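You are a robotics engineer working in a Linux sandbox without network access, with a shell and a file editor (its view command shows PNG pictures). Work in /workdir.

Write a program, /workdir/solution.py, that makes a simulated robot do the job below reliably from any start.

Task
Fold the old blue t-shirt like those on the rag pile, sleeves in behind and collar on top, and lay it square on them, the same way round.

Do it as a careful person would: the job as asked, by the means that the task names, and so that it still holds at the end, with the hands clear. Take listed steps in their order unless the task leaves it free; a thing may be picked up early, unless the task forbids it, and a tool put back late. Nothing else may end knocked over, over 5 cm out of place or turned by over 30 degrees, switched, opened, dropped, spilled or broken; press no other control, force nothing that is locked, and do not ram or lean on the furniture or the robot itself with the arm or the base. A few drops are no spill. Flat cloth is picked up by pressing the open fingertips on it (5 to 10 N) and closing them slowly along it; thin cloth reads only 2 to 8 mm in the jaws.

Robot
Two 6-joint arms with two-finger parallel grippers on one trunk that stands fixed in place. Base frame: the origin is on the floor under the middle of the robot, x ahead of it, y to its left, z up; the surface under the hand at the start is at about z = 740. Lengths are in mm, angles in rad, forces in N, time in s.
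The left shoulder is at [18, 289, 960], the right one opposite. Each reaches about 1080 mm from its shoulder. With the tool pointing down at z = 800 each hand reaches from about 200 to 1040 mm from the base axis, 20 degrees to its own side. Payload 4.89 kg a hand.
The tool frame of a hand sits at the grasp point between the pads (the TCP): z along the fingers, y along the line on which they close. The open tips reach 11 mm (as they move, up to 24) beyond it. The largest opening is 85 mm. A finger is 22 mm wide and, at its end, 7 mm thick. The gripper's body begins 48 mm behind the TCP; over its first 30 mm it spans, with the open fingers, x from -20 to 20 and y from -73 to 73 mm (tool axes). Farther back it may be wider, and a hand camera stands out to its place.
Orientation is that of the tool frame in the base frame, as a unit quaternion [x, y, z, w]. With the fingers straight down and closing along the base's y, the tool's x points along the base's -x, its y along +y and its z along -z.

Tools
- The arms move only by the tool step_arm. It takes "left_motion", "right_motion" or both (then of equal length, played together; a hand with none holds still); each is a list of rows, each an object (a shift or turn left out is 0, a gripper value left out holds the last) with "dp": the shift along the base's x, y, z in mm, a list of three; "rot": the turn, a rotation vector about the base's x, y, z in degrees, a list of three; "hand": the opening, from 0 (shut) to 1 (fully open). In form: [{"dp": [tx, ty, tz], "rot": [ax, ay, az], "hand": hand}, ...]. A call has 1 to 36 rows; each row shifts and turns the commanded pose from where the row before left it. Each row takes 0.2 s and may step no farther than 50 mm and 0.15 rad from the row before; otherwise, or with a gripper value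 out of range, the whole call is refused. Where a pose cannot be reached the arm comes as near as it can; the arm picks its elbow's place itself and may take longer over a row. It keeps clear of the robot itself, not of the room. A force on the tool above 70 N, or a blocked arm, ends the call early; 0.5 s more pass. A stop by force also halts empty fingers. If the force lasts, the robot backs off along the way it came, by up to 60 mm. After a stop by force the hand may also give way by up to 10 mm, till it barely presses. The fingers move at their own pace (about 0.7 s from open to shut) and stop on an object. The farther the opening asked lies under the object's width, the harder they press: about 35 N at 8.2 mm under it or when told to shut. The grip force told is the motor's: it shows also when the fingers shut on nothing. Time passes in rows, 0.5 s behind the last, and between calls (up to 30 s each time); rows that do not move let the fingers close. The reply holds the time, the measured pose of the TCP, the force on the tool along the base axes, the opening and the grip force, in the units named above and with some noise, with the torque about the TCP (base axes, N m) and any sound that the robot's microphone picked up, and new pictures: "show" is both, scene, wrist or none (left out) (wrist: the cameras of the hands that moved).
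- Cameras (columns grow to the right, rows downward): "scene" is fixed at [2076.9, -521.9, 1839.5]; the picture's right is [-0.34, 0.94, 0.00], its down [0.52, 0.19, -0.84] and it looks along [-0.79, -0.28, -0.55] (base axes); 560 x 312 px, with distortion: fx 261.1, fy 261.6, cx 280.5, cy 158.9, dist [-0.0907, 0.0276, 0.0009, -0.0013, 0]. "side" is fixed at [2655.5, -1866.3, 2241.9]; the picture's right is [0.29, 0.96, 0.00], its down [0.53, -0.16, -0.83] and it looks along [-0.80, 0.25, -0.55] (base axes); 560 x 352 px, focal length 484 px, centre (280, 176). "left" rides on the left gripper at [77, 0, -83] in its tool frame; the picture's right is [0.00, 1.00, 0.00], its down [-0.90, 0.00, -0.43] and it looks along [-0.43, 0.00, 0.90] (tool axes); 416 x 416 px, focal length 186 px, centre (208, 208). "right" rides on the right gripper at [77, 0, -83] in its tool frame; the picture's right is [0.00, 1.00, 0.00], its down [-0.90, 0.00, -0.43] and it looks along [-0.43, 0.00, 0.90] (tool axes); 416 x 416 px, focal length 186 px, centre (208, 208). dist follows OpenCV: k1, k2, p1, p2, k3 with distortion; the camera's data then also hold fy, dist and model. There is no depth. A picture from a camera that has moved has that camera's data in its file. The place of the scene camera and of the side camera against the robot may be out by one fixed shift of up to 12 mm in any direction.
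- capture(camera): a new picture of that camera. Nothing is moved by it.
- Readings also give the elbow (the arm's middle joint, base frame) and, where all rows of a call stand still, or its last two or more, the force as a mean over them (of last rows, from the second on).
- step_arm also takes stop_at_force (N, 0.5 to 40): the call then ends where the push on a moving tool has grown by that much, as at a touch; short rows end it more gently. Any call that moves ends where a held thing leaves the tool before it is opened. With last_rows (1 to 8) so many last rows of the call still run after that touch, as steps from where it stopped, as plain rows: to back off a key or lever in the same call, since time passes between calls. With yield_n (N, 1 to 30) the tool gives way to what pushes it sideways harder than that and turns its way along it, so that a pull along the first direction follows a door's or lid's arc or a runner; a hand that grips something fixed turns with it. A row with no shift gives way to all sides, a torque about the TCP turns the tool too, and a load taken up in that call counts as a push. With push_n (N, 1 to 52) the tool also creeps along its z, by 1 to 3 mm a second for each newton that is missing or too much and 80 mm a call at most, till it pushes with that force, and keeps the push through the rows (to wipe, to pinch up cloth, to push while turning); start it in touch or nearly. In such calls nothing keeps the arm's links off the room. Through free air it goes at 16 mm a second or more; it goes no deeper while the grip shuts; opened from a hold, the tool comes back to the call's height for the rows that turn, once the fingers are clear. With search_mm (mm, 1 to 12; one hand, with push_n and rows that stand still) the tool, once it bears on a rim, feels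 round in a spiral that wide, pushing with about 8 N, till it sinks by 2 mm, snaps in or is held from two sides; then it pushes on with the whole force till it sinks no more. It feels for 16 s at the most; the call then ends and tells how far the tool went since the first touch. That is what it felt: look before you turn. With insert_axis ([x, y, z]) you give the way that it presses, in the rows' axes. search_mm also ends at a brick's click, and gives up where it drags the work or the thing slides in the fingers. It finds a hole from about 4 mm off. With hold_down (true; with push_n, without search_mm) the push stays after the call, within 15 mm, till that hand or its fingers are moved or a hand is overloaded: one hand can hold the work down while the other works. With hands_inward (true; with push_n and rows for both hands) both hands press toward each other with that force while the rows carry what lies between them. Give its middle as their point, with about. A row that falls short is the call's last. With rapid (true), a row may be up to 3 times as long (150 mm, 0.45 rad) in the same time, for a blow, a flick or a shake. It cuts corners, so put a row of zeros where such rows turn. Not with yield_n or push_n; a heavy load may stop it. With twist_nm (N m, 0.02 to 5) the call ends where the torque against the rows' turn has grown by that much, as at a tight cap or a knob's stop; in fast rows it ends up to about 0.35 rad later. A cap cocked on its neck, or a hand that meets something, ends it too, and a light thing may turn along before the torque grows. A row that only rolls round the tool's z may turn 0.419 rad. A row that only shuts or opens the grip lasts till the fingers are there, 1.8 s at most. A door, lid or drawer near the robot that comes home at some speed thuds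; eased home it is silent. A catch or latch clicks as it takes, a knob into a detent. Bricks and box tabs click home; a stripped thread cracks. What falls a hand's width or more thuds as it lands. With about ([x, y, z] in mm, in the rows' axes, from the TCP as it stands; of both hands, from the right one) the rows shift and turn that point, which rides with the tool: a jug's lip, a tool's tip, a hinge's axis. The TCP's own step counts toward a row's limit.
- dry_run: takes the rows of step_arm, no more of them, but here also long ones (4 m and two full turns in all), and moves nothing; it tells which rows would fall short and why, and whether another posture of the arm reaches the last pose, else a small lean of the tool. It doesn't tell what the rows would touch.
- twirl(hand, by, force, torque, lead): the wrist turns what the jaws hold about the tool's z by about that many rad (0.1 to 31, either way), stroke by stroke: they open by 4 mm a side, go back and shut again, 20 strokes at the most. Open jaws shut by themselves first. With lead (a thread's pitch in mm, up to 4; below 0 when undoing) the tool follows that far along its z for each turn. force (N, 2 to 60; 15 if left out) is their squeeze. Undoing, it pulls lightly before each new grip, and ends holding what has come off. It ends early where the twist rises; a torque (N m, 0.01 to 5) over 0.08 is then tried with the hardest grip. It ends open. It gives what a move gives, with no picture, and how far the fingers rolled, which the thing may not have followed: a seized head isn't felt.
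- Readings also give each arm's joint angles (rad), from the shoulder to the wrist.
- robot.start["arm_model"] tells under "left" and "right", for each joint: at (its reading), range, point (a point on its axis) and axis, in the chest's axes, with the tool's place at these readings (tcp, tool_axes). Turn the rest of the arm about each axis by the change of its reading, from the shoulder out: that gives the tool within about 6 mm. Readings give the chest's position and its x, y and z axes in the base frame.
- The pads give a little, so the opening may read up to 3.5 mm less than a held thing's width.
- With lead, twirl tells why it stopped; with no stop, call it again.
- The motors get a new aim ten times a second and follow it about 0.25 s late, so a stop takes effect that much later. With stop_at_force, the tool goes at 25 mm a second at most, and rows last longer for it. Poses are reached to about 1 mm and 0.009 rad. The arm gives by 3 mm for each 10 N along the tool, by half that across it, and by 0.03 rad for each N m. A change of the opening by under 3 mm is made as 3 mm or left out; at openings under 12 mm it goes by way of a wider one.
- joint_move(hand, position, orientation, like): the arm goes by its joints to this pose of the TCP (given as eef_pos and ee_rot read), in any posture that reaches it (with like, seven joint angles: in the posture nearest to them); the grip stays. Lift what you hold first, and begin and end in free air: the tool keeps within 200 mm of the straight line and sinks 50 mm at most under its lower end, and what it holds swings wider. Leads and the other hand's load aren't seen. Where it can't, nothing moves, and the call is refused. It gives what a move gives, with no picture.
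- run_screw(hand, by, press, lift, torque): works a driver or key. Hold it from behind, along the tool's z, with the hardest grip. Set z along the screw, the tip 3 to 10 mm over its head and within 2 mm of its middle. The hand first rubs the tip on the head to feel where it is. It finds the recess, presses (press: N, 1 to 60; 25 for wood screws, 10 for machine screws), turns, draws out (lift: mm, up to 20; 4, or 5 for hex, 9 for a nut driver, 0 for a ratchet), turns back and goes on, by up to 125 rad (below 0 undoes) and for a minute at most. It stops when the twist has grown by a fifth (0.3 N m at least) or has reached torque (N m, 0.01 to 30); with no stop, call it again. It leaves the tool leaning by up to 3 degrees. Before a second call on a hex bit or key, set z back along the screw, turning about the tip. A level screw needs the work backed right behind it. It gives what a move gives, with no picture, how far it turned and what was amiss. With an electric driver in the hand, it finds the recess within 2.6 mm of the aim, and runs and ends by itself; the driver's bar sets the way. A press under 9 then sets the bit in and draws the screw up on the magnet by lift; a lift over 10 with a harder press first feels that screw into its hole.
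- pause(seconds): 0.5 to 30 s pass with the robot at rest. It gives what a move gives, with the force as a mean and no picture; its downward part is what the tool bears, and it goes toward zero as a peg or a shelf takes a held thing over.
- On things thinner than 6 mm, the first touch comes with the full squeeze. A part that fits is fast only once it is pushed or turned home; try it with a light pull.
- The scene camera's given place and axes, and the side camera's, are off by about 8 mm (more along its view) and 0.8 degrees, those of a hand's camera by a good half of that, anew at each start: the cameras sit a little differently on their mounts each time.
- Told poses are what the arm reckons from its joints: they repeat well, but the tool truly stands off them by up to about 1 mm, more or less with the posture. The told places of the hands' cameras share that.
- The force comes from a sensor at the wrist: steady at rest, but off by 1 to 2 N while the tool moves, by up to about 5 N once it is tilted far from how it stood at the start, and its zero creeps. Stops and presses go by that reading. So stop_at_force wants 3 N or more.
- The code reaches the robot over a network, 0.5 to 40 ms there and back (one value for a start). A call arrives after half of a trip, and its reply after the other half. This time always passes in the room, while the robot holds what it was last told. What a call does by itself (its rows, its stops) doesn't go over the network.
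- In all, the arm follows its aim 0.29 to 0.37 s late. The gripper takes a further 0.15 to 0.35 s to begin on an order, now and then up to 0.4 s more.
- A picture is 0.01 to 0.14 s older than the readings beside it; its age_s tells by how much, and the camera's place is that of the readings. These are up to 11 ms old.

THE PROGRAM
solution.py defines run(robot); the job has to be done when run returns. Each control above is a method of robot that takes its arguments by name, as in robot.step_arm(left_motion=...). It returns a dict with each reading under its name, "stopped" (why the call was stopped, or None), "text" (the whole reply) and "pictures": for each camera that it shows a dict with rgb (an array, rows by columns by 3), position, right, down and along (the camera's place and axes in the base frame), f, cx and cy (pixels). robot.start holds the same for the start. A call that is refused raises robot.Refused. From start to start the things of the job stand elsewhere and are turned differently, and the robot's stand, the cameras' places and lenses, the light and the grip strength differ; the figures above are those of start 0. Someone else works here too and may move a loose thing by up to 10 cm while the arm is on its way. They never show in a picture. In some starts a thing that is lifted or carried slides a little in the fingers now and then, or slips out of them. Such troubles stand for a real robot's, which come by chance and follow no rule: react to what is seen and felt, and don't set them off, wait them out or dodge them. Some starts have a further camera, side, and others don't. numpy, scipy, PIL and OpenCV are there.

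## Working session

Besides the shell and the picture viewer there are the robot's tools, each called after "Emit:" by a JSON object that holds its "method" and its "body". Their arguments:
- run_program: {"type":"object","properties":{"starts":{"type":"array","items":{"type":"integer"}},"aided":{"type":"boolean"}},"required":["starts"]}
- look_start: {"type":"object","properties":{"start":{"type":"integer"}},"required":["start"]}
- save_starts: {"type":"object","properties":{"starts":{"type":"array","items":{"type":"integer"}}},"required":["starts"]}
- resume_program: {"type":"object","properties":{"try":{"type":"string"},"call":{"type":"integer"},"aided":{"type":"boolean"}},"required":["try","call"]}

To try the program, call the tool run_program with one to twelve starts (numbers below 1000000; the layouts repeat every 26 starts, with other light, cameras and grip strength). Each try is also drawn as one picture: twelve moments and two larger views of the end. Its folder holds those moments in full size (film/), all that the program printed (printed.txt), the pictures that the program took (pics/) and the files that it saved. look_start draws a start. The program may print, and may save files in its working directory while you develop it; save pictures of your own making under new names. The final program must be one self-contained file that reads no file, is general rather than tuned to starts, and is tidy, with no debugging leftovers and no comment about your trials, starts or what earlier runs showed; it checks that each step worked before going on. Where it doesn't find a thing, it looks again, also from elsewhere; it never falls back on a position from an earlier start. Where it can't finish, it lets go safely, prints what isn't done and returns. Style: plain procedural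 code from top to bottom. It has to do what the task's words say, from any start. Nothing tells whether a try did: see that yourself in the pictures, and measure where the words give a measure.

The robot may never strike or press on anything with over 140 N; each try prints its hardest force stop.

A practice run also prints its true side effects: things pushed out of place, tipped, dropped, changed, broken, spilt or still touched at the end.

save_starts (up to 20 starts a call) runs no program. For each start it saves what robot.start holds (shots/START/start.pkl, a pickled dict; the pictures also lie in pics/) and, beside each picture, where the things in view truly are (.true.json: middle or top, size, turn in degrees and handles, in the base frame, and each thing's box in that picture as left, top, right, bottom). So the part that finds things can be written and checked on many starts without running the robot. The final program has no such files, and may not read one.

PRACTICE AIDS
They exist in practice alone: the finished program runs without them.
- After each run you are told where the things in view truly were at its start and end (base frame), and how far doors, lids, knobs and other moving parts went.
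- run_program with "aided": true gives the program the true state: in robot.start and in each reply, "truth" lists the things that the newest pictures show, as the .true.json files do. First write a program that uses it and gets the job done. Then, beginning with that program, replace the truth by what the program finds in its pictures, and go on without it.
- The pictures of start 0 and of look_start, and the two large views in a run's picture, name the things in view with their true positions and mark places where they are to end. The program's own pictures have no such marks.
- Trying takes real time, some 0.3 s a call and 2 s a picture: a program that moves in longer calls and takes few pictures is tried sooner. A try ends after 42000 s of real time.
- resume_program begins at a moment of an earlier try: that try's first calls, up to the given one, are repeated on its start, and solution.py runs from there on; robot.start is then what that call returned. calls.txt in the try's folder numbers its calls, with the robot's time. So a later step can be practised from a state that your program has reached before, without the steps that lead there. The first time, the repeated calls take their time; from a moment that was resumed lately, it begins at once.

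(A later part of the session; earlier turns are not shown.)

```bash
cd /workdir && cmp dev/final.py solution.py && wc solution.py && cat solution.py
```

```text
  810  5024 38350 solution.py
"""Fold the blue t-shirt like those on the rag pile and lay it square on them.

The shirt is taken by its sleeves and spread face down, collar toward the robot. Its sides and sleeves are folded over
its back, and its hem onto its collar. Then it is taken by that open end and turned over onto the pile.

A pose is [x, y, z of the fingertips, yaw, lean to x, lean to y], in mm and degrees; at yaw 0 the jaws close along y.
"""
from itertools import product

import cv2
import numpy as np
from scipy import ndimage
from scipy.optimize import least_squares
from scipy.spatial import cKDTree
from scipy.spatial.transform import Rotation as Rot

SIDE = {"left": 1, "right": -1}
DOWN = Rot.from_quat([0, 1, 0, 0])
BENCH = 740.0
TIP = 24.0                                   # from the TCP to the shut fingertips
FINGER_ROW = 224                             # below this row a hand's own fingers are in its picture
MAP_AT, CELL, MAP_SIZE = np.array([150.0, -850.0]), 2.0, (550, 850)

# One half of a flat t-shirt as (along, across) from the middle of its neck line.
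NECK, SHOULDER, SLEEVE_TIP, CUFF_END, ARMPIT, HEM = np.array(
    [[0, 55], [48, 147], [113, 273], [205, 212], [185, 174], [478, 172]], float)

HALF_WIDTH = 103.0                           # from the shirt's middle to the folds of its sides
GRIP_ACROSS = 76.0                           # from its middle to the two grips on an end

state = {}                                   # the last reply, the way carried, and what was learnt of cameras and bench
shirt = {}                                   # its frame, its outline and the level of that


# ---------------------------------------------------------------- plane geometry

def unit(v):
    return np.asarray(v, float) / np.linalg.norm(v)


def across(v):
    return np.array([-v[1], v[0]])


def heading(degrees):
    return np.array([np.cos(np.radians(degrees)), np.sin(np.radians(degrees))])


def bearing(v):
    return np.degrees(np.arctan2(v[1], v[0]))


def to_base(frame, pts):
    """A frame is (origin, unit vector of its first axis)."""
    return frame[0] + np.asarray(pts, float) @ np.array([frame[1], across(frame[1])])


def to_frame(frame, pts):
    return (np.asarray(pts, float) - frame[0]) @ np.array([frame[1], across(frame[1])]).T


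def ring(corners, spacing=1.0):
    """Evenly spaced points round a polygon."""
    p = np.vstack([corners, corners[:1]])
    s = np.r_[0, np.cumsum(np.linalg.norm(np.diff(p, axis=0), axis=1))]
    t = np.arange(0, s[-1], spacing)
    return np.c_[np.interp(t, s, p[:, 0]), np.interp(t, s, p[:, 1])]


def shirt_shape():
    half = np.array([[18, 20], NECK, SHOULDER, SLEEVE_TIP, CUFF_END, ARMPIT, HEM])
    return np.vstack([half, half[::-1] * [1, -1]])


# ---------------------------------------------------------------- pictures

def camera(pic, mount=None):
    """The camera's place and axes, corrected by how it sits on its mount."""
    m = state["mount"][pic["hand"]] if mount is None else mount
    axes = np.array([pic["right"], pic["down"], pic["along"]], float).T
    return np.array(pic["position"], float) + axes @ m[:3], axes @ Rot.from_rotvec(m[3:] / 400).as_matrix()


def to_pixel(pic, xy, z):
    place, axes = camera(pic)
    c = (xy - place[:2]) @ axes[:2] + (z - place[2]) * axes[2]
    return pic["f"] * c[..., :2] / np.maximum(c[..., 2:], 1e-3) + [pic["cx"], pic["cy"]]


def to_level(pic, pixels, z, mount=None):
    place, axes = camera(pic, mount)
    ray = np.c_[(pixels - [pic["cx"], pic["cy"]]) / pic["f"], np.ones(len(pixels))] @ axes.T
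    return place[:2] + ray[:, :2] * (z - place[2]) / ray[:, 2:]


def map_xy():
    return MAP_AT + CELL * np.moveaxis(np.indices(MAP_SIZE), 0, -1)


def top_view(pic, z):
    """The picture laid onto the map at the level z, and which cells of the map it shows."""
    u, v = np.moveaxis(to_pixel(pic, map_xy(), z).clip(-9, 9999).astype(np.float32), -1, 0)
    seen = (u > 1) & (u < pic["rgb"].shape[1] - 2) & (v > 1) & (v < FINGER_ROW)
    return cv2.remap(pic["rgb"], u, v, cv2.INTER_LINEAR), seen


def tones(rgb):
    """Warmth (red over blue) and lightness, as logarithms."""
    c = np.log(cv2.GaussianBlur(rgb.astype(np.float32), (0, 0), 0.7) + 6)
    return np.array([c[..., 0] - c[..., 2], c.mean(-1)])


def learn_wood(pics):
    """The bench's tones in each camera: the middle of the warmer half of what it sees."""
    for hand in SIDE:
        warm, light = np.hstack([tones(p["rgb"][:FINGER_ROW]).reshape(2, -1) for p in pics if p["hand"] == hand])
        wood = warm > np.percentile(warm, 45)
        state["wood"][hand] = np.array([np.median(warm[wood]), np.median(light[wood])], np.float32)


def bench_map(pics, z):
    """Warmth and lightness against the wood; each spot is taken from the camera most nearly above it."""
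    both, nearest = np.zeros((2, *MAP_SIZE), np.float32), np.full(MAP_SIZE, np.inf)
    for pic in pics:
        rgb, seen = top_view(pic, z)
        away = np.linalg.norm(map_xy() - pic["position"][:2], axis=-1)
        better = seen & (away < nearest)
        both[:, better] = (tones(rgb) - state["wood"][pic["hand"]][:, None, None])[:, better]
        nearest[better] = away[better]
    return both[0], both[1], np.isfinite(nearest)


def largest(mask):
    labels, n = ndimage.label(ndimage.binary_opening(mask, iterations=2))
    return ndimage.binary_fill_holes(labels == 1 + np.bincount(labels.ravel())[1:].argmax()) if n else labels > 0


def outline(mask):
    """The mask's border in the base frame, anticlockwise from above, one point a millimetre."""
    fine = cv2.resize(cv2.GaussianBlur(mask.astype(np.float32), (0, 0), 0.8), None, fx=4, fy=4) > 0.5
    border = max(cv2.findContours(fine.astype(np.uint8), cv2.RETR_EXTERNAL, cv2.CHAIN_APPROX_NONE)[0], key=len)
    p = MAP_AT + CELL * (ndimage.gaussian_filter1d(border[:, 0, ::-1].astype(float), 3, axis=0, mode="wrap") - 1.5) / 4
    return ring(p if cv2.contourArea(p.astype(np.float32), True) > 0 else p[::-1])


def blue_mask(pics, z):
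    warm, light, seen = bench_map(pics, z)
    on_bench = map_xy()[..., 0] > state["near"] - 30
    return largest(ndimage.binary_closing((warm < -0.6) & (light > -0.9) & seen & on_bench, iterations=2)), seen


def matches(a, b):
    """Pixels of two pictures that show the same spots of the bench's grain."""
    half, reach = 16, 13
    free = ndimage.minimum_filter(a["seen"] & a["wood"], 2 * half + 3, mode="constant")
    cells = np.argwhere((free & ndimage.minimum_filter(b["seen"], 2 * (half + reach) + 3, mode="constant"))[::14, ::14]) * 14
    found = []
    for r, c in cells[:: 1 + len(cells) // 90]:
        s = cv2.matchTemplate(b["grain"][r - half - reach:r + half + reach + 1, c - half - reach:c + half + reach + 1],
                              a["grain"][r - half:r + half + 1, c - half:c + half + 1], cv2.TM_CCOEFF_NORMED)
        i, j = np.unravel_index(s.argmax(), s.shape)
        if s[i, j] > 0.55 and 0 < i < 2 * reach and 0 < j < 2 * reach:
            di, dj = [0.5 * (lo - hi) / (lo - 2 * top + hi - 1e-9) for lo, top, hi in (s[i - 1:i + 2, j], s[i, j - 1:j + 2])]
            found.append([[r, c], [r + i + di - reach, c + j + dj - reach]])
    xy = MAP_AT + CELL * np.reshape(found, (-1, 2, 2))
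    return to_pixel(a, xy[:, 0], BENCH), to_pixel(b, xy[:, 1], BENCH)


def calibrate(pics):
    """Find how the hand cameras sit on their mounts, so that all pictures agree about the bench's grain."""
    for pic in pics:
        rgb, pic["seen"] = top_view(pic, BENCH)
        warm, light = tones(rgb)
        pic["grain"] = light - cv2.GaussianBlur(light, (0, 0), 4)
        pic["wood"] = cv2.blur(warm, (5, 5)) > state["wood"][pic["hand"]][0] - 0.2
    pairs = [(a, b, matches(a, b)) for i, a in enumerate(pics) for b in pics[:i]]

    def misfit(values):
        m = dict(zip(SIDE, values.reshape(2, 6)))
        return np.concatenate([(to_level(a, pa, BENCH, m[a["hand"]]) - to_level(b, pb, BENCH, m[b["hand"]])).ravel()
                               for a, b, (pa, pb) in pairs] + [values / 4])

    state["mount"] = dict(zip(SIDE, least_squares(misfit, np.zeros(12), loss="soft_l1").x.reshape(2, 6)))


def bench_edges(pics):
    """The x of the bench's near and far edge: the lines across the map along which the tones change most."""
    change, count = np.zeros(MAP_SIZE[0]), np.zeros(MAP_SIZE[0])
    for pic in pics:
        rgb, seen = top_view(pic, BENCH)
        warm, light = ndimage.gaussian_filter(tones(rgb), (0, 1.5, 3), order=(0, 1, 0))
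        usable = ndimage.minimum_filter(seen, 13, mode="constant") & (np.abs(map_xy()[..., 1]) < 480)
        change += (np.minimum(np.hypot(2 * warm, light), 0.06) * usable).sum(1)
        count += usable.sum(1)
    x, strength = map_xy()[:, 0, 0], change / (count + 100)
    near = x[np.argmax(strength * (x < 590))]
    return near, x[np.argmax(strength * (x > near + 600))]


def straight_run(line, i, way):
    """How far the outline runs straight from its point i."""
    for n in range(30, 300, 4):
        pts = line[(i + way * np.arange(6, n)) % len(line)]
        if np.abs((pts - pts[0]) @ across(unit(pts[-1] - pts[0]))).max() > 6:
            break
    return n


def find_sleeves(line):
    """Indices of the two sleeve tips: square corners with a cuff on one side and a long edge that leads to the other."""
    back, ahead = np.roll(line, 50, 0) - line, np.roll(line, -50, 0) - line
    angle = (bearing(back.T) - bearing(ahead.T)) % 360
    corners = np.flatnonzero((angle == ndimage.minimum_filter1d(angle, 61, mode="wrap")) & (np.abs(angle - 95) < 25))
    runs = {(i, way): straight_run(line, i, way) for i in corners for way in (1, -1)}

    def fault(i, way):
        return abs(angle[i] - 95) / 12 + abs(runs[i, -way] - 128) / 25 + max(0, 135 - runs[i, way]) / 20

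    pairs = [(fault(a, 1) + fault(b, -1), a, b) for a in corners for b in corners if 280 < (b - a) % len(line) < 680]
    return min(pairs)[1:] if pairs and min(pairs)[0] < 4.5 else None


def pale_rectangle(pics, z):
    """Middle, long axis and outline of the pale patch that is like a folded shirt, if the picture shows all of it."""
    warm, light, seen = bench_map(pics, z)
    pale = (light > 0.35) & (warm < -0.08) & (warm > -0.6) & seen & (map_xy()[..., 0] > state["near"])
    labels, n = ndimage.label(ndimage.binary_opening(ndimage.binary_closing(pale, iterations=2), iterations=3))
    for k in 1 + np.argsort(-np.bincount(labels.ravel())[1:])[:3]:
        patch = ndimage.binary_fill_holes(labels == k)
        if patch.sum() * CELL ** 2 > 170 ** 2 and seen[ndimage.binary_dilation(patch, iterations=2)].all():
            line = outline(patch)
            middle, size, angle = cv2.minAreaRect(line.astype(np.float32))
            if max(size) < 320:
                return np.array(middle), heading(angle + 90 * (size[1] > size[0])), line
    return None


def collar_axis(pics, z, middle, axis):
    """The way to that end of a folded shirt which has seams near its middle."""
    lights = [tones(top_view(pic, z)[0])[1] for pic in pics]
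    seams = np.sqrt(np.prod([cv2.GaussianBlur(np.maximum(cv2.GaussianBlur(light, (0, 0), 3) - cv2.GaussianBlur(light, (0, 0), 0.8), 0) ** 2,
                                              (0, 0), 2) for light in lights], axis=0))
    patch = np.mgrid[45:90:2, -50:50:2].reshape(2, -1).T
    ways = [axis, -axis]
    score = [ndimage.map_coordinates(seams, ((to_base((middle, w), patch) - MAP_AT) / CELL).T, order=1).mean() for w in ways]
    return ways[np.argmax(score)]


def square_up(line, frame):
    """The frame in the middle of the near end of a folded shirt's outline, and its length and width."""
    for _ in range(2):
        u, v = to_frame(frame, line).T
        t = (u - u.min()) / np.ptp(u)
        body = (t > 0.2) & (t < 0.9)
        mid = (v.max() + v.min()) / 2
        left, right = [np.polyfit(u[body & side], v[body & side], 1) for side in (v > mid, v < mid)]
        width = np.polyval(left - right, (u.min() + u.max()) / 2)
        centre = (left + right) / 2
        frame = to_base(frame, [u.min(), np.polyval(centre, u.min())]), unit(frame[1] + centre[0] * across(frame[1]))
    return frame, np.ptp(u), width


def follow(frame, old, new):
    """The frame, shifted and turned with those parts of the old outline that are found again in the new one."""
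    model, tree, fits = to_frame(frame, old[::6]), cKDTree(new), []
    for fit in (frame, (frame[0] + new.mean(0) - old.mean(0), frame[1])):
        for reach in np.linspace(25, 7, 30):
            gap, nearest = tree.query(to_base(fit, model))
            good = gap <= max(reach, np.percentile(gap, 40))
            a, b = model[good], new[nearest[good]]
            axis = heading(np.angle(np.vdot((a - a.mean(0)) @ [1, 1j], (b - b.mean(0)) @ [1, 1j]), deg=True))
            fit = b.mean(0) - to_base((0, axis), a.mean(0)), axis
        fits.append((np.minimum(gap, 10).mean(), fit))
    return min(fits, key=lambda f: f[0])[1]


# ---------------------------------------------------------------- arms

class Trouble(Exception):
    """A step did not go as it should."""


def pose(xy, z, yaw, lean=(0, 0)):
    return np.array([*xy, z, yaw, *lean], float)


def turn_of(p):
    return Rot.from_rotvec([p[5], -p[4], 0], degrees=True) * Rot.from_euler("z", p[3], degrees=True) * DOWN


def pointing(p):
    return turn_of(p).apply([0, 0, 1])


def shifted(p, by):
    return p + np.r_[by, 0, 0, 0]


def resting_on(p, level, gap):
    """The pose, raised or lowered till the lowest corner of its fingertips is at that level."""
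    sideways, closing = np.abs(turn_of(p).as_matrix()[2, :2])
    return shifted(p, [0, 0, level - p[2] + 11 * sideways + (gap / 2 + 7) * closing - 13 * (gap / 85) ** 2])


def pose_now(hand):
    turn = Rot.from_quat(state["reply"][hand + "_ee_rot"])
    axis = turn.apply([0, 0, 1])
    lean = np.degrees(np.arctan2(np.hypot(*axis[:2]), -axis[2])) * heading(bearing(axis))
    jaws = (turn_of(pose((0, 0), 0, 0, lean)) * DOWN).inv().apply(turn.apply([0, 1, 0]))
    return np.array([*(state["reply"][hand + "_eef_pos"] + TIP * axis), bearing(-across(jaws)), *lean])


def yaw_for(direction, near):
    """The yaw nearest to near at which the jaws close along direction."""
    return (bearing(direction) - near) % 180 - 90 + near


def arm_base(hand):
    return np.array([60.0, 420.0 * SIDE[hand], 960.0])


def slack(hand, p):
    """By how much the pose lies inside the arm's reach, in mm."""
    axis = pointing(p)
    wrist = p[:3] - (TIP + 242) * axis - arm_base(hand)
    radius = max(np.hypot(*wrist[:2]), 135)
    ahead = heading(bearing(wrist) + SIDE[hand] * np.degrees(np.arcsin(134 / radius)))
    joint = wrist - 100 * unit(np.cross(axis, [*across(ahead), 0]))
    return min(810 - np.hypot(joint[:2] @ ahead, joint[2]), radius - 272)


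def in_reach(hand, p):
    """The pose, leant along the arm as little as its reach demands."""
    outward = unit(p[:2] - arm_base(hand)[:2])
    options = [p + np.r_[0, 0, 0, 0, outward * a] for a in sorted(range(-40, 60, 2), key=abs)]
< truncated lines 338-506 >
...ps):
    """Look closely at the grips, press the fingertips down there and shut the outer finger onto the inner one."""
    pics = go_over(robot, {hand: grip_pose(within_reach(hand, g), 120) for hand, g in grips.items()},
                   {hand: opening(g) for hand, g in grips.items()}, "wrist")
    pics = {pic["hand"]: pic for pic in pics}
    grips = {hand: within_reach(hand, on_edge(close_outline(pics[hand]), g)) for hand, g in grips.items()}
    move(robot, {hand: [grip_pose(g, 45), grip_pose(g)] for hand, g in grips.items()}, step=30)
    step_arms(robot, {hand: [{}, {}, {}] for hand in grips}, push_n=7)
    step_arms(robot, {hand: shutting(hand, g) for hand, g in grips.items()})
    if not all(map(holds, grips)):
        raise Trouble("the fingers shut on nothing")
    state["trail"] = {hand: [shifted(pose_now(hand), [0, 0, 10])] for hand in grips}
    return grips


def carry(robot, paths, step, show="none"):
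    """Carry the cloth on along the paths; where that fails, bring it back to where it was taken."""
    try:
        pics = move(robot, paths, dict.fromkeys(paths, 0), step, show)
        if not all(map(holds, paths)):
            raise Trouble("the shirt slipped out of the fingers")
    except Trouble:
        if any(map(holds, paths)):
            move(robot, state["trail"], step=step)
        raise
    state["trail"] = {hand: path[::-1] + state["trail"][hand] for hand, path in paths.items()}
    return pics


def withdraw(robot):
    step_arms(robot, {hand: [{"hand": 0.5}] + [{"dp": [0, 0, 30]}] * 4 for hand in SIDE})


def let_go(robot, ways, gap, sweep=0, rise=None):
    """Open, stroke the cloth's edge out flat along the given ways, and draw the fingers back.

    With rise, the stroke runs that much above the level at which the fingers first touch down.
    """
    if rise is not None:
        step_arms(robot, {hand: [{}, {}] for hand in ways}, push_n=4)
    levels = {hand: pose_now(hand)[2] - resting_on(pose_now(hand), 0, 6)[2] for hand in ways}
    step_arms(robot, {hand: [{"hand": gap / 85}] for hand in ways})
    paths = {}
    for hand, way in ways.items():
        stroke = [in_reach(hand, shifted(pose_now(hand), [*(way * sweep * t), 0])) for t in (0.3, 1)]
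        if rise is not None:
            stroke = [resting_on(p, levels[hand] + rise, gap) for p in stroke]
        back = shifted(stroke[-1], -40 * pointing(stroke[-1]))
        paths[hand] = stroke + [in_reach(hand, p) for p in (back, shifted(back, [0, 0, 70]))]
    move(robot, paths, step=22)


def fold_path(hand, grip, point, normal, height, lean):
    """Poses that lay the gripped edge over onto a point, to face along normal there, with the cloth hanging slack."""
    start = pose_now(hand)
    way = point - normal * grip["bite"] - start[:2]
    turn = yaw_for(normal, start[3]) - start[3]
    return [in_reach(hand, start + [*(way * on), np.linalg.norm(way) * up + height * t, turn * t, *(-unit(way) * lean * (t - 0.25) / 0.75)])
            for t, on, up in ((0.25, 0.21, 0.285), (0.5, 0.5, 0.5), (0.75, 0.785, 0.285), (1, 1, 0))]


# ---------------------------------------------------------------- spreading the shirt

def laying_path(frame, hand):
    """From high over the hem's place down to the shoulder's, drawing the hanging shirt toward the robot."""
    side = SIDE[hand]
    return [pose(to_base(frame, [u, 180 * side]), BENCH + h, bearing(frame[1]) - 90 * side, frame[1] * lean)
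            for u, h, lean in ((530, 452, 50), (530, 425, 50), (290, 175, 50), (128, 45, 50), (78, 15, 50))]


def choose_place(pile):
    """Where to spread the shirt: on the bench, with room for a hand beside the pile and behind the hem, and well in reach."""
    shape, tree = ring(shirt_shape(), 8), cKDTree(pile["line"])

    def has_room(frame):
        pts = to_base(frame, shape)
        return (pts[:, 0].min() > state["near"] + 12 and to_base(frame, [HEM[0], 0])[0] < state["far"] - 85
                and tree.query(pts)[0].min() > 50 and np.abs(to_frame(pile["frame"], pts)).max(1).min() > 100)

    def ease(frame):
        at_hem = [slack(hand, grip_pose(dict(grip, lean=20))) for hand, grip in hem_grips(frame, HEM[0] + 14).items()]
        at_collar = [slack(hand, laying_path(frame, hand)[-1]) + 20 for hand in SIDE]
        return min(at_hem + at_collar) - abs(bearing(frame[1]))

    rows = [[(np.array([x, y]), heading(turn)) for y in range(20, 300, 4)] for x in range(360, 500, 4) for turn in range(0, -15, -2)]
    places = list(filter(None, (next(filter(has_room, row), None) for row in rows)))
    if not places:
        raise Trouble("there is no room to spread the shirt")
    return max(places, key=ease)


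def lies_flat(place):
    model = ring(shirt_shape(), 6)
    gap = cKDTree(shirt["line"]).query(to_base(shirt["frame"], model))[0]
    return gap[np.abs(model[:, 1]) < 180].max() < 26 and gap.max() < 60 and shirt["frame"][1] @ place[1] > 0.9


def shoulder_spots(line):
    """Indices of the outline at the upper ends of the sleeves: by their tips, or by the frame of a shirt that lies open."""
    tips = find_sleeves(line)
    if tips is not None:
        return np.add(tips, [110, -110])
    gaps, spots = cKDTree(line).query(to_base(shirt["frame"], [[63, 175], [63, -175]]))
    if gaps.max() > 30 or cv2.contourArea(line.astype(np.float32)) < 0.75 * cv2.contourArea(shirt_shape().astype(np.float32)):
        raise Trouble("the sleeves were not found")
    return spots


def spread(robot, place):
    """Lift the shirt by the upper edges of its sleeves and lay it down on its front."""
    line, edges = shirt["line"], []
    for spot in shoulder_spots(line):
        before, point, after = line[(spot + np.array([-20, 0, 20])) % len(line)]
        edges.append((point, -across(unit(after - before))))
    edges.sort(key=lambda edge: -edge[0][1])
    take(robot, {hand: edge_grip(*edge, 30, -90 * side) for (hand, side), edge in zip(SIDE.items(), edges)})
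    paths = {}
    for hand, side in SIDE.items():
        raised = pose(to_base(place, [250, 160 * side]), BENCH + 290, bearing(place[1]) - 90 * side)
        paths[hand] = [shifted(pose_now(hand), [0, 0, 45])] + [in_reach(hand, p) for p in [raised] + laying_path(place, hand)]
    carry(robot, {hand: path[:3] for hand, path in paths.items()}, 40)
    step_arms(robot, {hand: [{}] * 8 for hand in SIDE})                    # the hem stops swinging
    carry(robot, {hand: path[3:] for hand, path in paths.items()}, 35)
    let_go(robot, dict.fromkeys(SIDE, -place[1]), 34)
    shirt.update(frame=place, line=to_base(place, ring(shirt_shape())))


# ---------------------------------------------------------------- folding it

def side_of(hand):
    """The outline as (along, outward) on that hand's side."""
    return to_frame(shirt["frame"], shirt["line"]) * [1, SIDE[hand]]


def fold_in(robot, hand, point, normal, bite, beyond):
    """Take the shirt's edge at a point and lay it beyond its mirror image in the line of the fold; all as (along, outward)."""
    frame, flip = shirt["frame"], np.array([1, SIDE[hand]])
    grip = take(robot, {hand: edge_grip(to_base(frame, point * flip), to_base((0, frame[1]), normal * flip), bite, 0)})[hand]
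    along, out = to_frame(frame, grip["point"]) * flip
    path = fold_path(hand, grip, to_base(frame, np.add([along, 2 * HALF_WIDTH - out], beyond) * flip),
                     to_base((0, frame[1]), normal * flip * [1, -1]), 13, 25)
    carry(robot, {hand: path}, 30)
    let_go(robot, {hand: -SIDE[hand] * across(frame[1])}, 28, sweep=20)


def flank_is_in(hand):
    along, out = side_of(hand).T
    return out[along > 400].max(initial=0) < HALF_WIDTH + 22


def fold_flank(robot, hand):
    along, out = side_of(hand).T
    level = along[out > out[along > 400].max() - 40].max() - 28
    fold_in(robot, hand, np.array([level, out[np.abs(along - level) < 8].max()]), np.array([0, 1]), bite=20, beyond=(-4, -11))


def sleeve_is_in(hand):
    along, out = side_of(hand).T
    return out[along < 200].max(initial=0) < HALF_WIDTH + 32


def fold_sleeve(robot, hand):
    edge, normal = side_of(hand), unit([-0.2, 1])
    edge = edge[edge[:, 0] < 230]
    tip = edge[edge @ normal > (edge @ normal).max() - 2].mean(0)
    fold_in(robot, hand, tip, normal, bite=24, beyond=(-28, -20 if hand == "left" else -26))


def end_grips(frame, u, way, bite, tilt, apart):
    """Grips on an end of the folded shirt, near its corners, with the wrists leaning apart."""
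    return {hand: edge_grip(to_base(frame, [u, GRIP_ACROSS * side]), way * frame[1], bite, -90 * side, apart, tilt)
            for hand, side in SIDE.items()}


def hem_grips(frame, u):
    return end_grips(frame, u, 1, bite=40, tilt=(6, 6), apart=8)


def folded_shape(expected_length):
    """Frame, length and width of the shirt, if it is as long and wide as the folds so far should have left it."""
    frame, length, width = square_up(shirt["line"], shirt["frame"])
    if abs(length - expected_length) > 50 or abs(width - 2 * HALF_WIDTH) > 50:
        raise Trouble(f"the shirt lies out of shape, {length:.0f} by {width:.0f} mm")
    return frame, length, width


def is_halved():
    return np.ptp(to_frame(shirt["frame"], shirt["line"])[:, 0]) < 290


def fold_half(robot):
    """Fold the hem onto the shoulders."""
    frame, length, width = folded_shape(HEM[0])
    grips = take(robot, hem_grips(frame, length - 8))
    paths = {hand: fold_path(hand, grips[hand], to_base(frame, [11, GRIP_ACROSS * side]), -frame[1], 20, 30) for hand, side in SIDE.items()}
    carry(robot, {hand: path[:2] for hand, path in paths.items()}, 35)
    carry(robot, {hand: path[2:] for hand, path in paths.items()}, 35)
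    let_go(robot, dict.fromkeys(SIDE, -frame[1]), 26, sweep=60)
    shirt.update(frame=frame, line=to_base(frame, ring(np.array([[0, 1], [0, -1], [1, -1], [1, 1]]) * [length / 2, width / 2])))


# ---------------------------------------------------------------- laying it on the pile

def over(frame, hand, u, z):
    """The pose of one of the two hands that hold the folded shirt's end."""
    side = SIDE[hand]
    return in_reach(hand, pose(to_base(frame, [u, GRIP_ACROSS * side]), z, bearing(frame[1]) - 90 * side, -2 * side * across(frame[1])))


def check_pile(pics, pile):
    """Follow the pile, if the pictures show that it has been moved."""
    found = pale_rectangle(pics, pile["top"] - 10)
    if found is not None:
        frame = follow(pile["frame"], pile["line"], found[2])
        line = to_base(frame, to_frame(pile["frame"], pile["line"]))
        if np.linalg.norm(line - pile["line"], axis=1).max() > 15:
            pile.update(frame=frame, line=line)


def is_on(pile):
    return np.linalg.norm(shirt["line"].mean(0) - pile["frame"][0]) < 120


def turn_onto_pile(robot, pile):
    """Lift the folded shirt by its open end and draw it over the pile, so that it comes to lie collar up."""
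    frame, length, _ = folded_shape(HEM[0] / 2)
    pile.update(look_at_pile(robot, pile["frame"][0]))
    take(robot, end_grips(frame, 8, -1, bite=47, tilt=(13, 26), apart=2))
    held = {hand: to_frame(frame, pose_now(hand)[:2])[0] for hand in SIDE}
    hang, first, top = length - np.mean(list(held.values())), -length / 2 - 20, pile["top"]
    carry(robot, {hand: [over(frame, hand, u + 0.4 * hang, BENCH + 0.55 * hang), over(frame, hand, u + 0.7 * hang, top + hang + 25)]
                  for hand, u in held.items()}, 35)
    check_pile(carry(robot, {hand: [over(pile["frame"], hand, first, top + hang + 25)] for hand in SIDE}, 35, "wrist"), pile)
    paths = {}
    for hand, u in held.items():
        last = length / 2 - u + 7
        way = ((first, hang + 25), (first, hang - 10), (first + 0.4 * hang, 0.75 * hang), (last - 0.25 * hang, 0.3 * hang), (last, 0))
        paths[hand] = [over(pile["frame"], hand, along, top + height) for along, height in way]
        paths[hand][-1] = resting_on(paths[hand][-1], top + 18, 6)
    carry(robot, {hand: path[:2] for hand, path in paths.items()}, 35)
    carry(robot, {hand: path[2:] for hand, path in paths.items()}, 28)
    let_go(robot, dict.fromkeys(SIDE, pile["frame"][1]), 26, sweep=60, rise=2)
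    shirt.update(frame=pile["frame"], line=pile["line"], level=top + 12)


def off_edges(pile):
    """How far the worst of the shirt's four edges lies from that of the pile."""
    own, other = to_frame(pile["frame"], shirt["line"]), to_frame(pile["frame"], pile["line"])
    return np.abs([own.min(0) - other.min(0), own.max(0) - other.max(0)]).max()


def is_square(pile):
    return off_edges(pile) < 22


def slide_square(robot, pile):
    """Press lightly on the folded shirt with both hands and slide it onto the middle of the pile."""
    middle, _, angle = cv2.minAreaRect(shirt["line"].astype(np.float32))
    ahead = bearing(pile["frame"][1])
    frame = np.array(middle), heading(ahead + (angle - ahead + 45) % 90 - 45)
    go_over(robot, {hand: over(frame, hand, 0, pile["top"] + 120) for hand in SIDE}, dict.fromkeys(SIDE, 70))
    move(robot, {hand: [resting_on(over(frame, hand, 0, pile["top"]), pile["top"] + 16, 70)] for hand in SIDE}, step=25)
    step_arms(robot, {hand: [{}] * 8 for hand in SIDE}, push_n=4)
    move(robot, {hand: [over(pile["frame"], hand, 0, pose_now(hand)[2])] for hand in SIDE}, step=8)
    move(robot, {hand: [over(pile["frame"], hand, 0, pile["top"] + 120)] for hand in SIDE})


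# ---------------------------------------------------------------- the job

def work(robot, what, is_done, step, *args):
    """Take a step and look at the shirt again, till that part of the job is done."""
    for _ in range(3):
        if is_done(*args):
            return
        try:
            step(robot, *args)
        except Trouble as trouble:
            print(f"While {what}: {trouble}.")
            withdraw(robot)
        look_at_shirt(robot)
    if not is_done(*args):
        raise Trouble(f"{what} did not work")


def do_job(robot):
    survey(robot)
    pile = look_at_pile(robot, np.array([580.0, -370.0]))
    place = choose_place(pile)
    shirt.update(frame=place, line=to_base(place, ring(shirt_shape())), level=BENCH + 4)
    look_at_shirt(robot)
    work(robot, "spreading the shirt", lies_flat, spread, place)
    for hand in SIDE:
        work(robot, f"folding the {hand} side in", flank_is_in, fold_flank, hand)
        work(robot, f"folding the {hand} sleeve in", sleeve_is_in, fold_sleeve, hand)
    work(robot, "folding the shirt in half", is_halved, fold_half)
    work(robot, "laying the shirt on the pile", is_on, turn_onto_pile, pile)
    work(robot, "squaring the shirt on the pile", is_square, slide_square, pile)
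    print(f"The shirt lies folded on the pile, within {off_edges(pile):.0f} mm of its edges.")


def run(robot):
    state.update(reply=robot.start, mount={hand: np.zeros(6) for hand in SIDE}, wood={})
    try:
        do_job(robot)
    except Trouble as trouble:
        print(f"The job is not done: {trouble}.")
        withdraw(robot)
```

```bash
cd /workdir && sed -n 336,508p solution.py
```

```text
    return max(options, key=lambda q: min(slack(hand, q), 0))


def step_arms(robot, rows, **options):
    """Play rows for one hand or both; gives the hand cameras' pictures, if any were asked for."""
    try:
        reply = state["reply"] = robot.step_arm(**{hand + "_motion": r for hand, r in rows.items()}, **options)
    except robot.Refused as refusal:
        raise Trouble(f"a move was refused: {refusal}")
    return [dict(p, hand=hand) for hand, p in reply["pictures"].items() if hand in SIDE]


def rows_along(way):
    return [{"dp": (b[:3] - a[:3] - TIP * (pointing(b) - pointing(a))).tolist(),
             "rot": (turn_of(b) * turn_of(a).inv()).as_rotvec(degrees=True).tolist()} for a, b in zip(way, way[1:])]


def move(robot, paths, grip=None, step=45, show="none"):
    """Lead the hands through their lists of poses, in step with each other; grip gives openings in mm."""
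    rows, at = {hand: [] for hand in paths}, {hand: pose_now(hand) for hand in paths}
    for goals in zip(*paths.values()):
        change = np.array(goals) - list(at.values())
        n = int(max(np.linalg.norm(change[:, :3], axis=1).max() / step, np.linalg.norm(change[:, 3:], axis=1).max() / 7.2)) + 1
        for hand, goal in zip(paths, goals):
            rows[hand] += rows_along(np.linspace(at[hand], goal, n + 1))
            at[hand] = goal
    for hand, gap in (grip or {}).items():
        rows[hand][0]["hand"] = gap / 85
    total = len(next(iter(rows.values())))
    for k in range(0, total, 36):
        pics = step_arms(robot, {hand: r[k:k + 36] for hand, r in rows.items()}, show=show if k + 36 >= total else "none")
        if state["reply"]["stopped"]:
            raise Trouble(f"a move was stopped: {state['reply']['stopped']}")
    for hand, goal in at.items():
        if np.linalg.norm(pose_now(hand)[:3] - goal[:3]) > 10:
            raise Trouble(f"the {hand} hand did not get to {goal.round()}")
    return pics


def resting(hand):
    return pose((500, 440 * SIDE[hand]), 980, -45 * SIDE[hand])


def go_over(robot, goals, grip, show="none"):
    """Go to poses above the bench; a hand that has none gets out of the way."""
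    paths = {hand: [goals.get(hand, resting(hand))] for hand in SIDE}
    return move(robot, paths, {hand: grip.get(hand, 85) for hand in SIDE}, show=show)


# ---------------------------------------------------------------- looking

def survey(robot):
    """Look the bench over, learn its wood and edges, and calibrate the hand cameras."""
    pics = [dict(p, hand=hand) for hand, p in robot.start["pictures"].items() if hand in SIDE]
    for x, y, z, yaw in ((480, 260, 1140, 0), (600, 330, 1020, 50), (620, 125, 1110, 90)):
        pics += go_over(robot, {hand: pose((x, y * side), z, -yaw * side) for hand, side in SIDE.items()}, {}, "wrist")
    learn_wood(pics[-4:])
    calibrate(pics)
    state["near"], state["far"] = np.add(bench_edges(pics), 4)


def look_at_shirt(robot):
    """Bring the shirt's outline and frame up to date; where a look doesn't show all of it, the hands look from elsewhere."""
    y = shirt["line"][:, 1].mean()
    for y_next in (0, -250, 250, 0, None):
        y = np.clip(y, -360, 360)
        pics = go_over(robot, {hand: in_reach(hand, pose((620, y + 110 * side), 1110, -90 * side)) for hand, side in SIDE.items()},
                       {}, "wrist")
        mask, seen = blue_mask(pics, shirt["level"])
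        found = mask.sum() * CELL ** 2 > 150 ** 2
        if found and seen[ndimage.binary_dilation(mask, iterations=2)].all():
            line = outline(mask)
            shirt.update(frame=follow(shirt["frame"], shirt["line"], line), line=line)
            return
        y = map_xy()[mask][:, 1].mean() if found else y_next
    raise Trouble("the blue shirt was not found")


def look_at_pile(robot, guess):
    """The pile's top shirt, from two pictures: its frame (middle, way to the collar), outline and height."""
    for offset in ((0, 0), (0, -120), (0, 120), (150, 0), (-150, 0)):
        spots = [guess + offset + [dx, 60] for dx in (-70, 70)]
        pics = [p for spot in spots for p in go_over(robot, {"right": in_reach("right", pose(spot, 1120, 90))}, {}, "wrist")
                if p["hand"] == "right"]
        low, high = [[pale_rectangle([p], BENCH + h) for p in pics] for h in (30, 70)]
        if all(found is not None for found in low + high):
            a, b = low[0][0] - low[1][0], high[0][0] - high[1][0]
            z = BENCH + 30 + 40 * a @ (a - b) / np.sum((a - b) ** 2)
            found = pale_rectangle(pics[1:], z)
            if found is not None and BENCH < z < BENCH + 150 and np.linalg.norm(a + (b - a) * (z - BENCH - 30) / 40) < 8:
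                middle, axis, line = found
                near_end, length, _ = square_up(line, (middle, collar_axis(pics, z, middle, axis)))
                return {"frame": (to_base(near_end, [length / 2, 0]), near_end[1]), "line": line, "top": z + 10}
    raise Trouble("the rag pile was not found")


# ---------------------------------------------------------------- taking hold of cloth

def edge_grip(point, normal, bite, yaw_near, lean=0, tilt=(0, 0)):
    """A grip on the cloth's edge: one finger on the bench just outside it, the other on the cloth, bite inside it.

    The hand may lean sideways for reach. For many layers it is tilted, so that the outer finger still meets the bench.
    """
    return {"point": np.array(point), "normal": normal, "bite": bite, "yaw": yaw_for(normal, yaw_near), "lean": lean, "tilt": tilt}


def opening(grip):
    return grip["bite"] + 7


def grip_pose(grip, height=0, shut=0):
    """The open hand over its grip, or the partly shut hand on it."""
    gap, tilt = opening(grip) * (1 - shut), np.interp(shut, [0, 1], grip["tilt"]) * (1 - height / 120)
    middle = grip["point"] - grip["normal"] * (grip["bite"] - gap / 2)
    p = pose(middle, 0, grip["yaw"], grip["lean"] * heading(grip["yaw"]) - tilt * grip["normal"])
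    return shifted(resting_on(p, BENCH + 3, gap), -height * pointing(p))


def tilted(grip, by):
    return dict(grip, tilt=np.maximum(np.add(grip["tilt"], by), 0))


def shutting(hand, grip):
    """Rows that bring the outer finger along the bench to the inner one; the fingers are told first, as they are late.

    Where thick cloth holds the inner finger up, the hand first tilts the outer one down to the bench.
    """
    lift = np.clip(pose_now(hand)[2] - grip_pose(grip)[2], 0, np.radians(8) * opening(grip))
    low = tilted(grip, np.degrees(lift / opening(grip)))
    tilt, *sweep = rows_along([shifted(grip_pose(grip), [0, 0, lift])] + [grip_pose(low, 0, shut) for shut in np.linspace(0, 0.85, 6)])
    return [tilt] + [dict(row, hand=opening(grip) / 85 * max(0, 1 - 0.17 * k)) for k, row in enumerate([{}, *sweep, {}], 1)]


def within_reach(hand, grip):
    """The grip, leant, set upright and turned as little as the arm's reach demands."""
    def room(option):
        return min(slack(hand, grip_pose(option, height)) for height in (0, 45, 120))

    changes = sorted(product(range(-36, 37, 2), (0, -3, -5), (0, -12, 12)), key=lambda c: np.abs([c[0] - grip["lean"], 4 * c[1], 2 * c[2]]).sum())
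    options = [dict(tilted(grip, tilt), lean=lean, yaw=grip["yaw"] + turn, normal=heading(bearing(grip["normal"]) + turn))
               for lean, tilt, turn in changes]
    return next((option for option in options if room(option) >= 0), None) or max(options, key=room)


def close_outline(pic):
    """Those points of the shirt's outline that a close picture shows, if it still lies as it did."""
    mask, seen = blue_mask([pic], shirt["level"])
    if mask.any():
        line = outline(mask)
        line = line[ndimage.binary_erosion(seen, iterations=3)[tuple(((line - MAP_AT) / CELL).round().astype(int).T)]]
        if len(line) > 40 and np.percentile(cKDTree(shirt["line"]).query(line)[0], 70) < 14:
            return line
    raise Trouble("the shirt is not where it was")


def on_edge(line, grip):
    """The grip, moved along its normal onto the outline."""
    out, side = to_frame((grip["point"], grip["normal"]), line).T
    near = (np.abs(side) < 11) & (np.abs(out) < 35)
    if near.sum() < 12:
        raise Trouble("the shirt's edge is not where it was")
    return dict(grip, point=grip["point"] + np.percentile(out[near], 70) * grip["normal"])


def holds(hand):
    return state["reply"][hand + "_finger_gap"] > 0.7


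def take(robot, grips):
    """Look closely at the grips, press the fingertips down there and shut the outer finger onto the inner one."""
    pics = go_over(robot, {hand: grip_pose(within_reach(hand, g), 120) for hand, g in grips.items()},
                   {hand: opening(g) for hand, g in grips.items()}, "wrist")
    pics = {pic["hand"]: pic for pic in pics}
```

Emit:
{"method": "run_program", "body": {"starts": [520,521,522,523,524,525]}}

```text
start 520: the program ran to its end; ended at 176 s after 71 calls; force stops 0; side effects: none; picture: runs/025_start520/film.png
truly, at the start (base frame, mm): blue t-shirt middle [459.0, -32.0, 753.0], its own corners (two of the hem, then the upper outer ends) [[409.0, 99.0, 742.0], [415.0, -74.0, 741.0], [581.0, -167.0, 741.0], [493.0, 194.0, 742.0]], the middle of its top edge [606.0, 17.0, 758.0], 44% lying open; folded white t-shirt middle [599.0, -401.0, 792.0], turned -88.0 degrees; folded green t-shirt middle [606.0, -405.0, 771.0], turned -87.0 degrees; folded grey t-shirt middle [609.0, -400.0, 750.0], turned -89.0 degrees; cardboard sign middle [816.0, -435.0, 772.0], turned -90.0 degrees
truly, at the end (base frame, mm): blue t-shirt middle [611.0, -401.0, 815.0], its own corners (two of the hem, then the upper outer ends) [[733.0, -361.0, 800.0], [722.0, -461.0, 816.0], [603.0, -341.0, 812.0], [616.0, -456.0, 821.0]], the middle of its top edge [714.0, -398.0, 810.0], 26% lying open; folded white t-shirt middle [599.0, -401.0, 792.0], turned -88.0 degrees; folded green t-shirt middle [606.0, -405.0, 771.0], turned -87.0 degrees; folded grey t-shirt middle [609.0, -400.0, 750.0], turned -89.0 degrees; cardboard sign middle [816.0, -435.0, 772.0], turned -90.0 degrees
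The shirt lies folded on the pile, within 10 mm of its edges.

start 521: the program ran to its end; ended at 176 s after 71 calls; force stops 0; side effects: none; picture: runs/025_start521/film.png
truly, at the start (base frame, mm): blue t-shirt middle [675.0, 16.0, 753.0], its own corners (two of the hem, then the upper outer ends) [[580.0, 119.0, 742.0], [649.0, -39.0, 741.0], [838.0, -65.0, 741.0], [622.0, 239.0, 742.0]], the middle of its top edge [793.0, 116.0, 758.0], 44% lying open; folded white t-shirt middle [614.0, -366.0, 792.0], turned -108.0 degrees; folded green t-shirt middle [614.0, -377.0, 771.0], turned -107.0 degrees; folded grey t-shirt middle [621.0, -371.0, 750.0], turned -109.0 degrees; cardboard sign middle [916.0, -385.0, 772.0], turned -90.0 degrees
truly, at the end (base frame, mm): blue t-shirt middle [604.0, -360.0, 814.0], its own corners (two of the hem, then the upper outer ends) [[727.0, -370.0, 812.0], [696.0, -434.0, 825.0], [623.0, -310.0, 812.0], [590.0, -408.0, 817.0]], the middle of its top edge [701.0, -407.0, 811.0], 29% lying open; folded white t-shirt middle [614.0, -366.0, 792.0], turned -108.0 degrees; folded green t-shirt middle [614.0, -377.0, 771.0], turned -107.0 degrees; folded grey t-shirt middle [621.0, -371.0, 750.0], turned -109.0 degrees
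The shirt lies folded on the pile, within 15 mm of its edges.

start 522: the program ran to its end; ended at 176 s after 72 calls; force stops 0; side effects: none; picture: runs/025_start522/film.png
truly, at the start (base frame, mm): blue t-shirt middle [493.0, 92.0, 753.0], its own corners (two of the hem, then the upper outer ends) [[387.0, 183.0, 742.0], [475.0, 35.0, 741.0], [665.0, 32.0, 741.0], [414.0, 307.0, 742.0]], the middle of its top edge [598.0, 205.0, 758.0], 44% lying open; cardboard sign middle [766.0, -285.0, 772.0], turned -90.0 degrees; folded white t-shirt middle [455.0, -304.0, 792.0], turned -83.0 degrees; folded green t-shirt middle [461.0, -305.0, 771.0], turned -81.0 degrees; folded grey t-shirt middle [466.0, -299.0, 750.0], turned -84.0 degrees
truly, at the end (base frame, mm): blue t-shirt middle [450.0, -304.0, 815.0], its own corners (two of the hem, then the upper outer ends) [[561.0, -254.0, 815.0], [571.0, -318.0, 818.0], [442.0, -251.0, 819.0], [473.0, -359.0, 816.0]], the middle of its top edge [553.0, -287.0, 808.0], 27% lying open; folded white t-shirt middle [455.0, -304.0, 792.0], turned -83.0 degrees; cardboard sign middle [766.0, -285.0, 772.0], turned -90.0 degrees; folded green t-shirt middle [461.0, -305.0, 771.0], turned -81.0 degrees; folded grey t-shirt middle [466.0, -299.0, 750.0], turned -84.0 degrees
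While folding the shirt in half: the left hand did not get to [ 388.  245.  870. -107.   17.  -13.].
The shirt lies folded on the pile, within 10 mm of its edges.

start 523: the program ran to its end; ended at 176 s after 71 calls; force stops 0; side effects: none; picture: runs/025_start523/film.png
truly, at the start (base frame, mm): blue t-shirt middle [493.0, -52.0, 753.0], its own corners (two of the hem, then the upper outer ends) [[459.0, 84.0, 742.0], [445.0, -88.0, 741.0], [597.0, -201.0, 741.0], [554.0, 169.0, 742.0]], the middle of its top edge [645.0, -21.0, 758.0], 44% lying open; folded white t-shirt middle [530.0, -405.0, 792.0], turned -94.0 degrees; folded green t-shirt middle [532.0, -414.0, 771.0], turned -93.0 degrees; folded grey t-shirt middle [538.0, -410.0, 750.0], turned -95.0 degrees; cardboard sign middle [815.0, -385.0, 772.0], turned -90.0 degrees
truly, at the end (base frame, mm): blue t-shirt middle [527.0, -412.0, 816.0], its own corners (two of the hem, then the upper outer ends) [[651.0, -378.0, 816.0], [629.0, -465.0, 817.0], [529.0, -352.0, 820.0], [535.0, -479.0, 816.0]], the middle of its top edge [635.0, -431.0, 814.0], 26% lying open; folded white t-shirt middle [530.0, -405.0, 792.0], turned -94.0 degrees; folded green t-shirt middle [532.0, -414.0, 771.0], turned -93.0 degrees; folded grey t-shirt middle [538.0, -410.0, 750.0], turned -95.0 degrees; cardboard sign middle [815.0, -385.0, 772.0], turned -90.0 degrees
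The shirt lies folded on the pile, within 5 mm of its edges.

start 524: the program ran to its end; ended at 176 s after 71 calls; force stops 0; side effects: none; picture: runs/025_start524/film.png
truly, at the start (base frame, mm): blue t-shirt middle [495.0, -35.0, 753.0], its own corners (two of the hem, then the upper outer ends) [[475.0, 104.0, 742.0], [444.0, -66.0, 741.0], [585.0, -193.0, 741.0], [577.0, 179.0, 742.0]], the middle of its top edge [649.0, -19.0, 758.0], 44% lying open; folded white t-shirt middle [534.0, -419.0, 792.0], turned -89.0 degrees; folded green t-shirt middle [540.0, -424.0, 771.0], turned -88.0 degrees; folded grey t-shirt middle [542.0, -420.0, 750.0], turned -91.0 degrees; cardboard sign middle [816.0, -435.0, 772.0], turned -90.0 degrees
truly, at the end (base frame, mm): blue t-shirt middle [527.0, -419.0, 814.0], its own corners (two of the hem, then the upper outer ends) [[634.0, -385.0, 812.0], [641.0, -443.0, 818.0], [540.0, -374.0, 814.0], [539.0, -462.0, 814.0]], the middle of its top edge [627.0, -422.0, 808.0], 27% lying open; folded white t-shirt middle [534.0, -419.0, 792.0], turned -89.0 degrees; folded green t-shirt middle [540.0, -424.0, 771.0], turned -88.0 degrees; folded grey t-shirt middle [542.0, -420.0, 750.0], turned -91.0 degrees; cardboard sign middle [816.0, -435.0, 772.0], turned -90.0 degrees
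The shirt lies folded on the pile, within 11 mm of its edges.

start 525: the program ran to its end; ended at 181 s after 73 calls; force stops 0; side effects: none; picture: runs/025_start525/film.png
truly, at the start (base frame, mm): blue t-shirt middle [541.0, -32.0, 753.0], its own corners (two of the hem, then the upper outer ends) [[465.0, 86.0, 742.0], [506.0, -82.0, 741.0], [687.0, -139.0, 741.0], [527.0, 196.0, 742.0]], the middle of its top edge [674.0, 46.0, 758.0], 44% lying open; folded white t-shirt middle [538.0, -471.0, 792.0], turned -64.0 degrees; folded green t-shirt middle [544.0, -476.0, 771.0], turned -63.0 degrees; folded grey t-shirt middle [547.0, -468.0, 750.0], turned -66.0 degrees; cardboard sign middle [816.0, -435.0, 772.0], turned -90.0 degrees
truly, at the end (base frame, mm): blue t-shirt middle [539.0, -476.0, 815.0], its own corners (two of the hem, then the upper outer ends) [[625.0, -393.0, 814.0], [655.0, -457.0, 817.0], [527.0, -418.0, 811.0], [576.0, -528.0, 815.0]], the middle of its top edge [624.0, -431.0, 810.0], 27% lying open; folded white t-shirt middle [538.0, -471.0, 792.0], turned -64.0 degrees; folded green t-shirt middle [544.0, -476.0, 771.0], turned -63.0 degrees; folded grey t-shirt middle [547.0, -468.0, 750.0], turned -66.0 degrees; cardboard sign middle [816.0, -435.0, 772.0], turned -90.0 degrees
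The shirt lies folded on the pile, within 7 mm of its edges.
```

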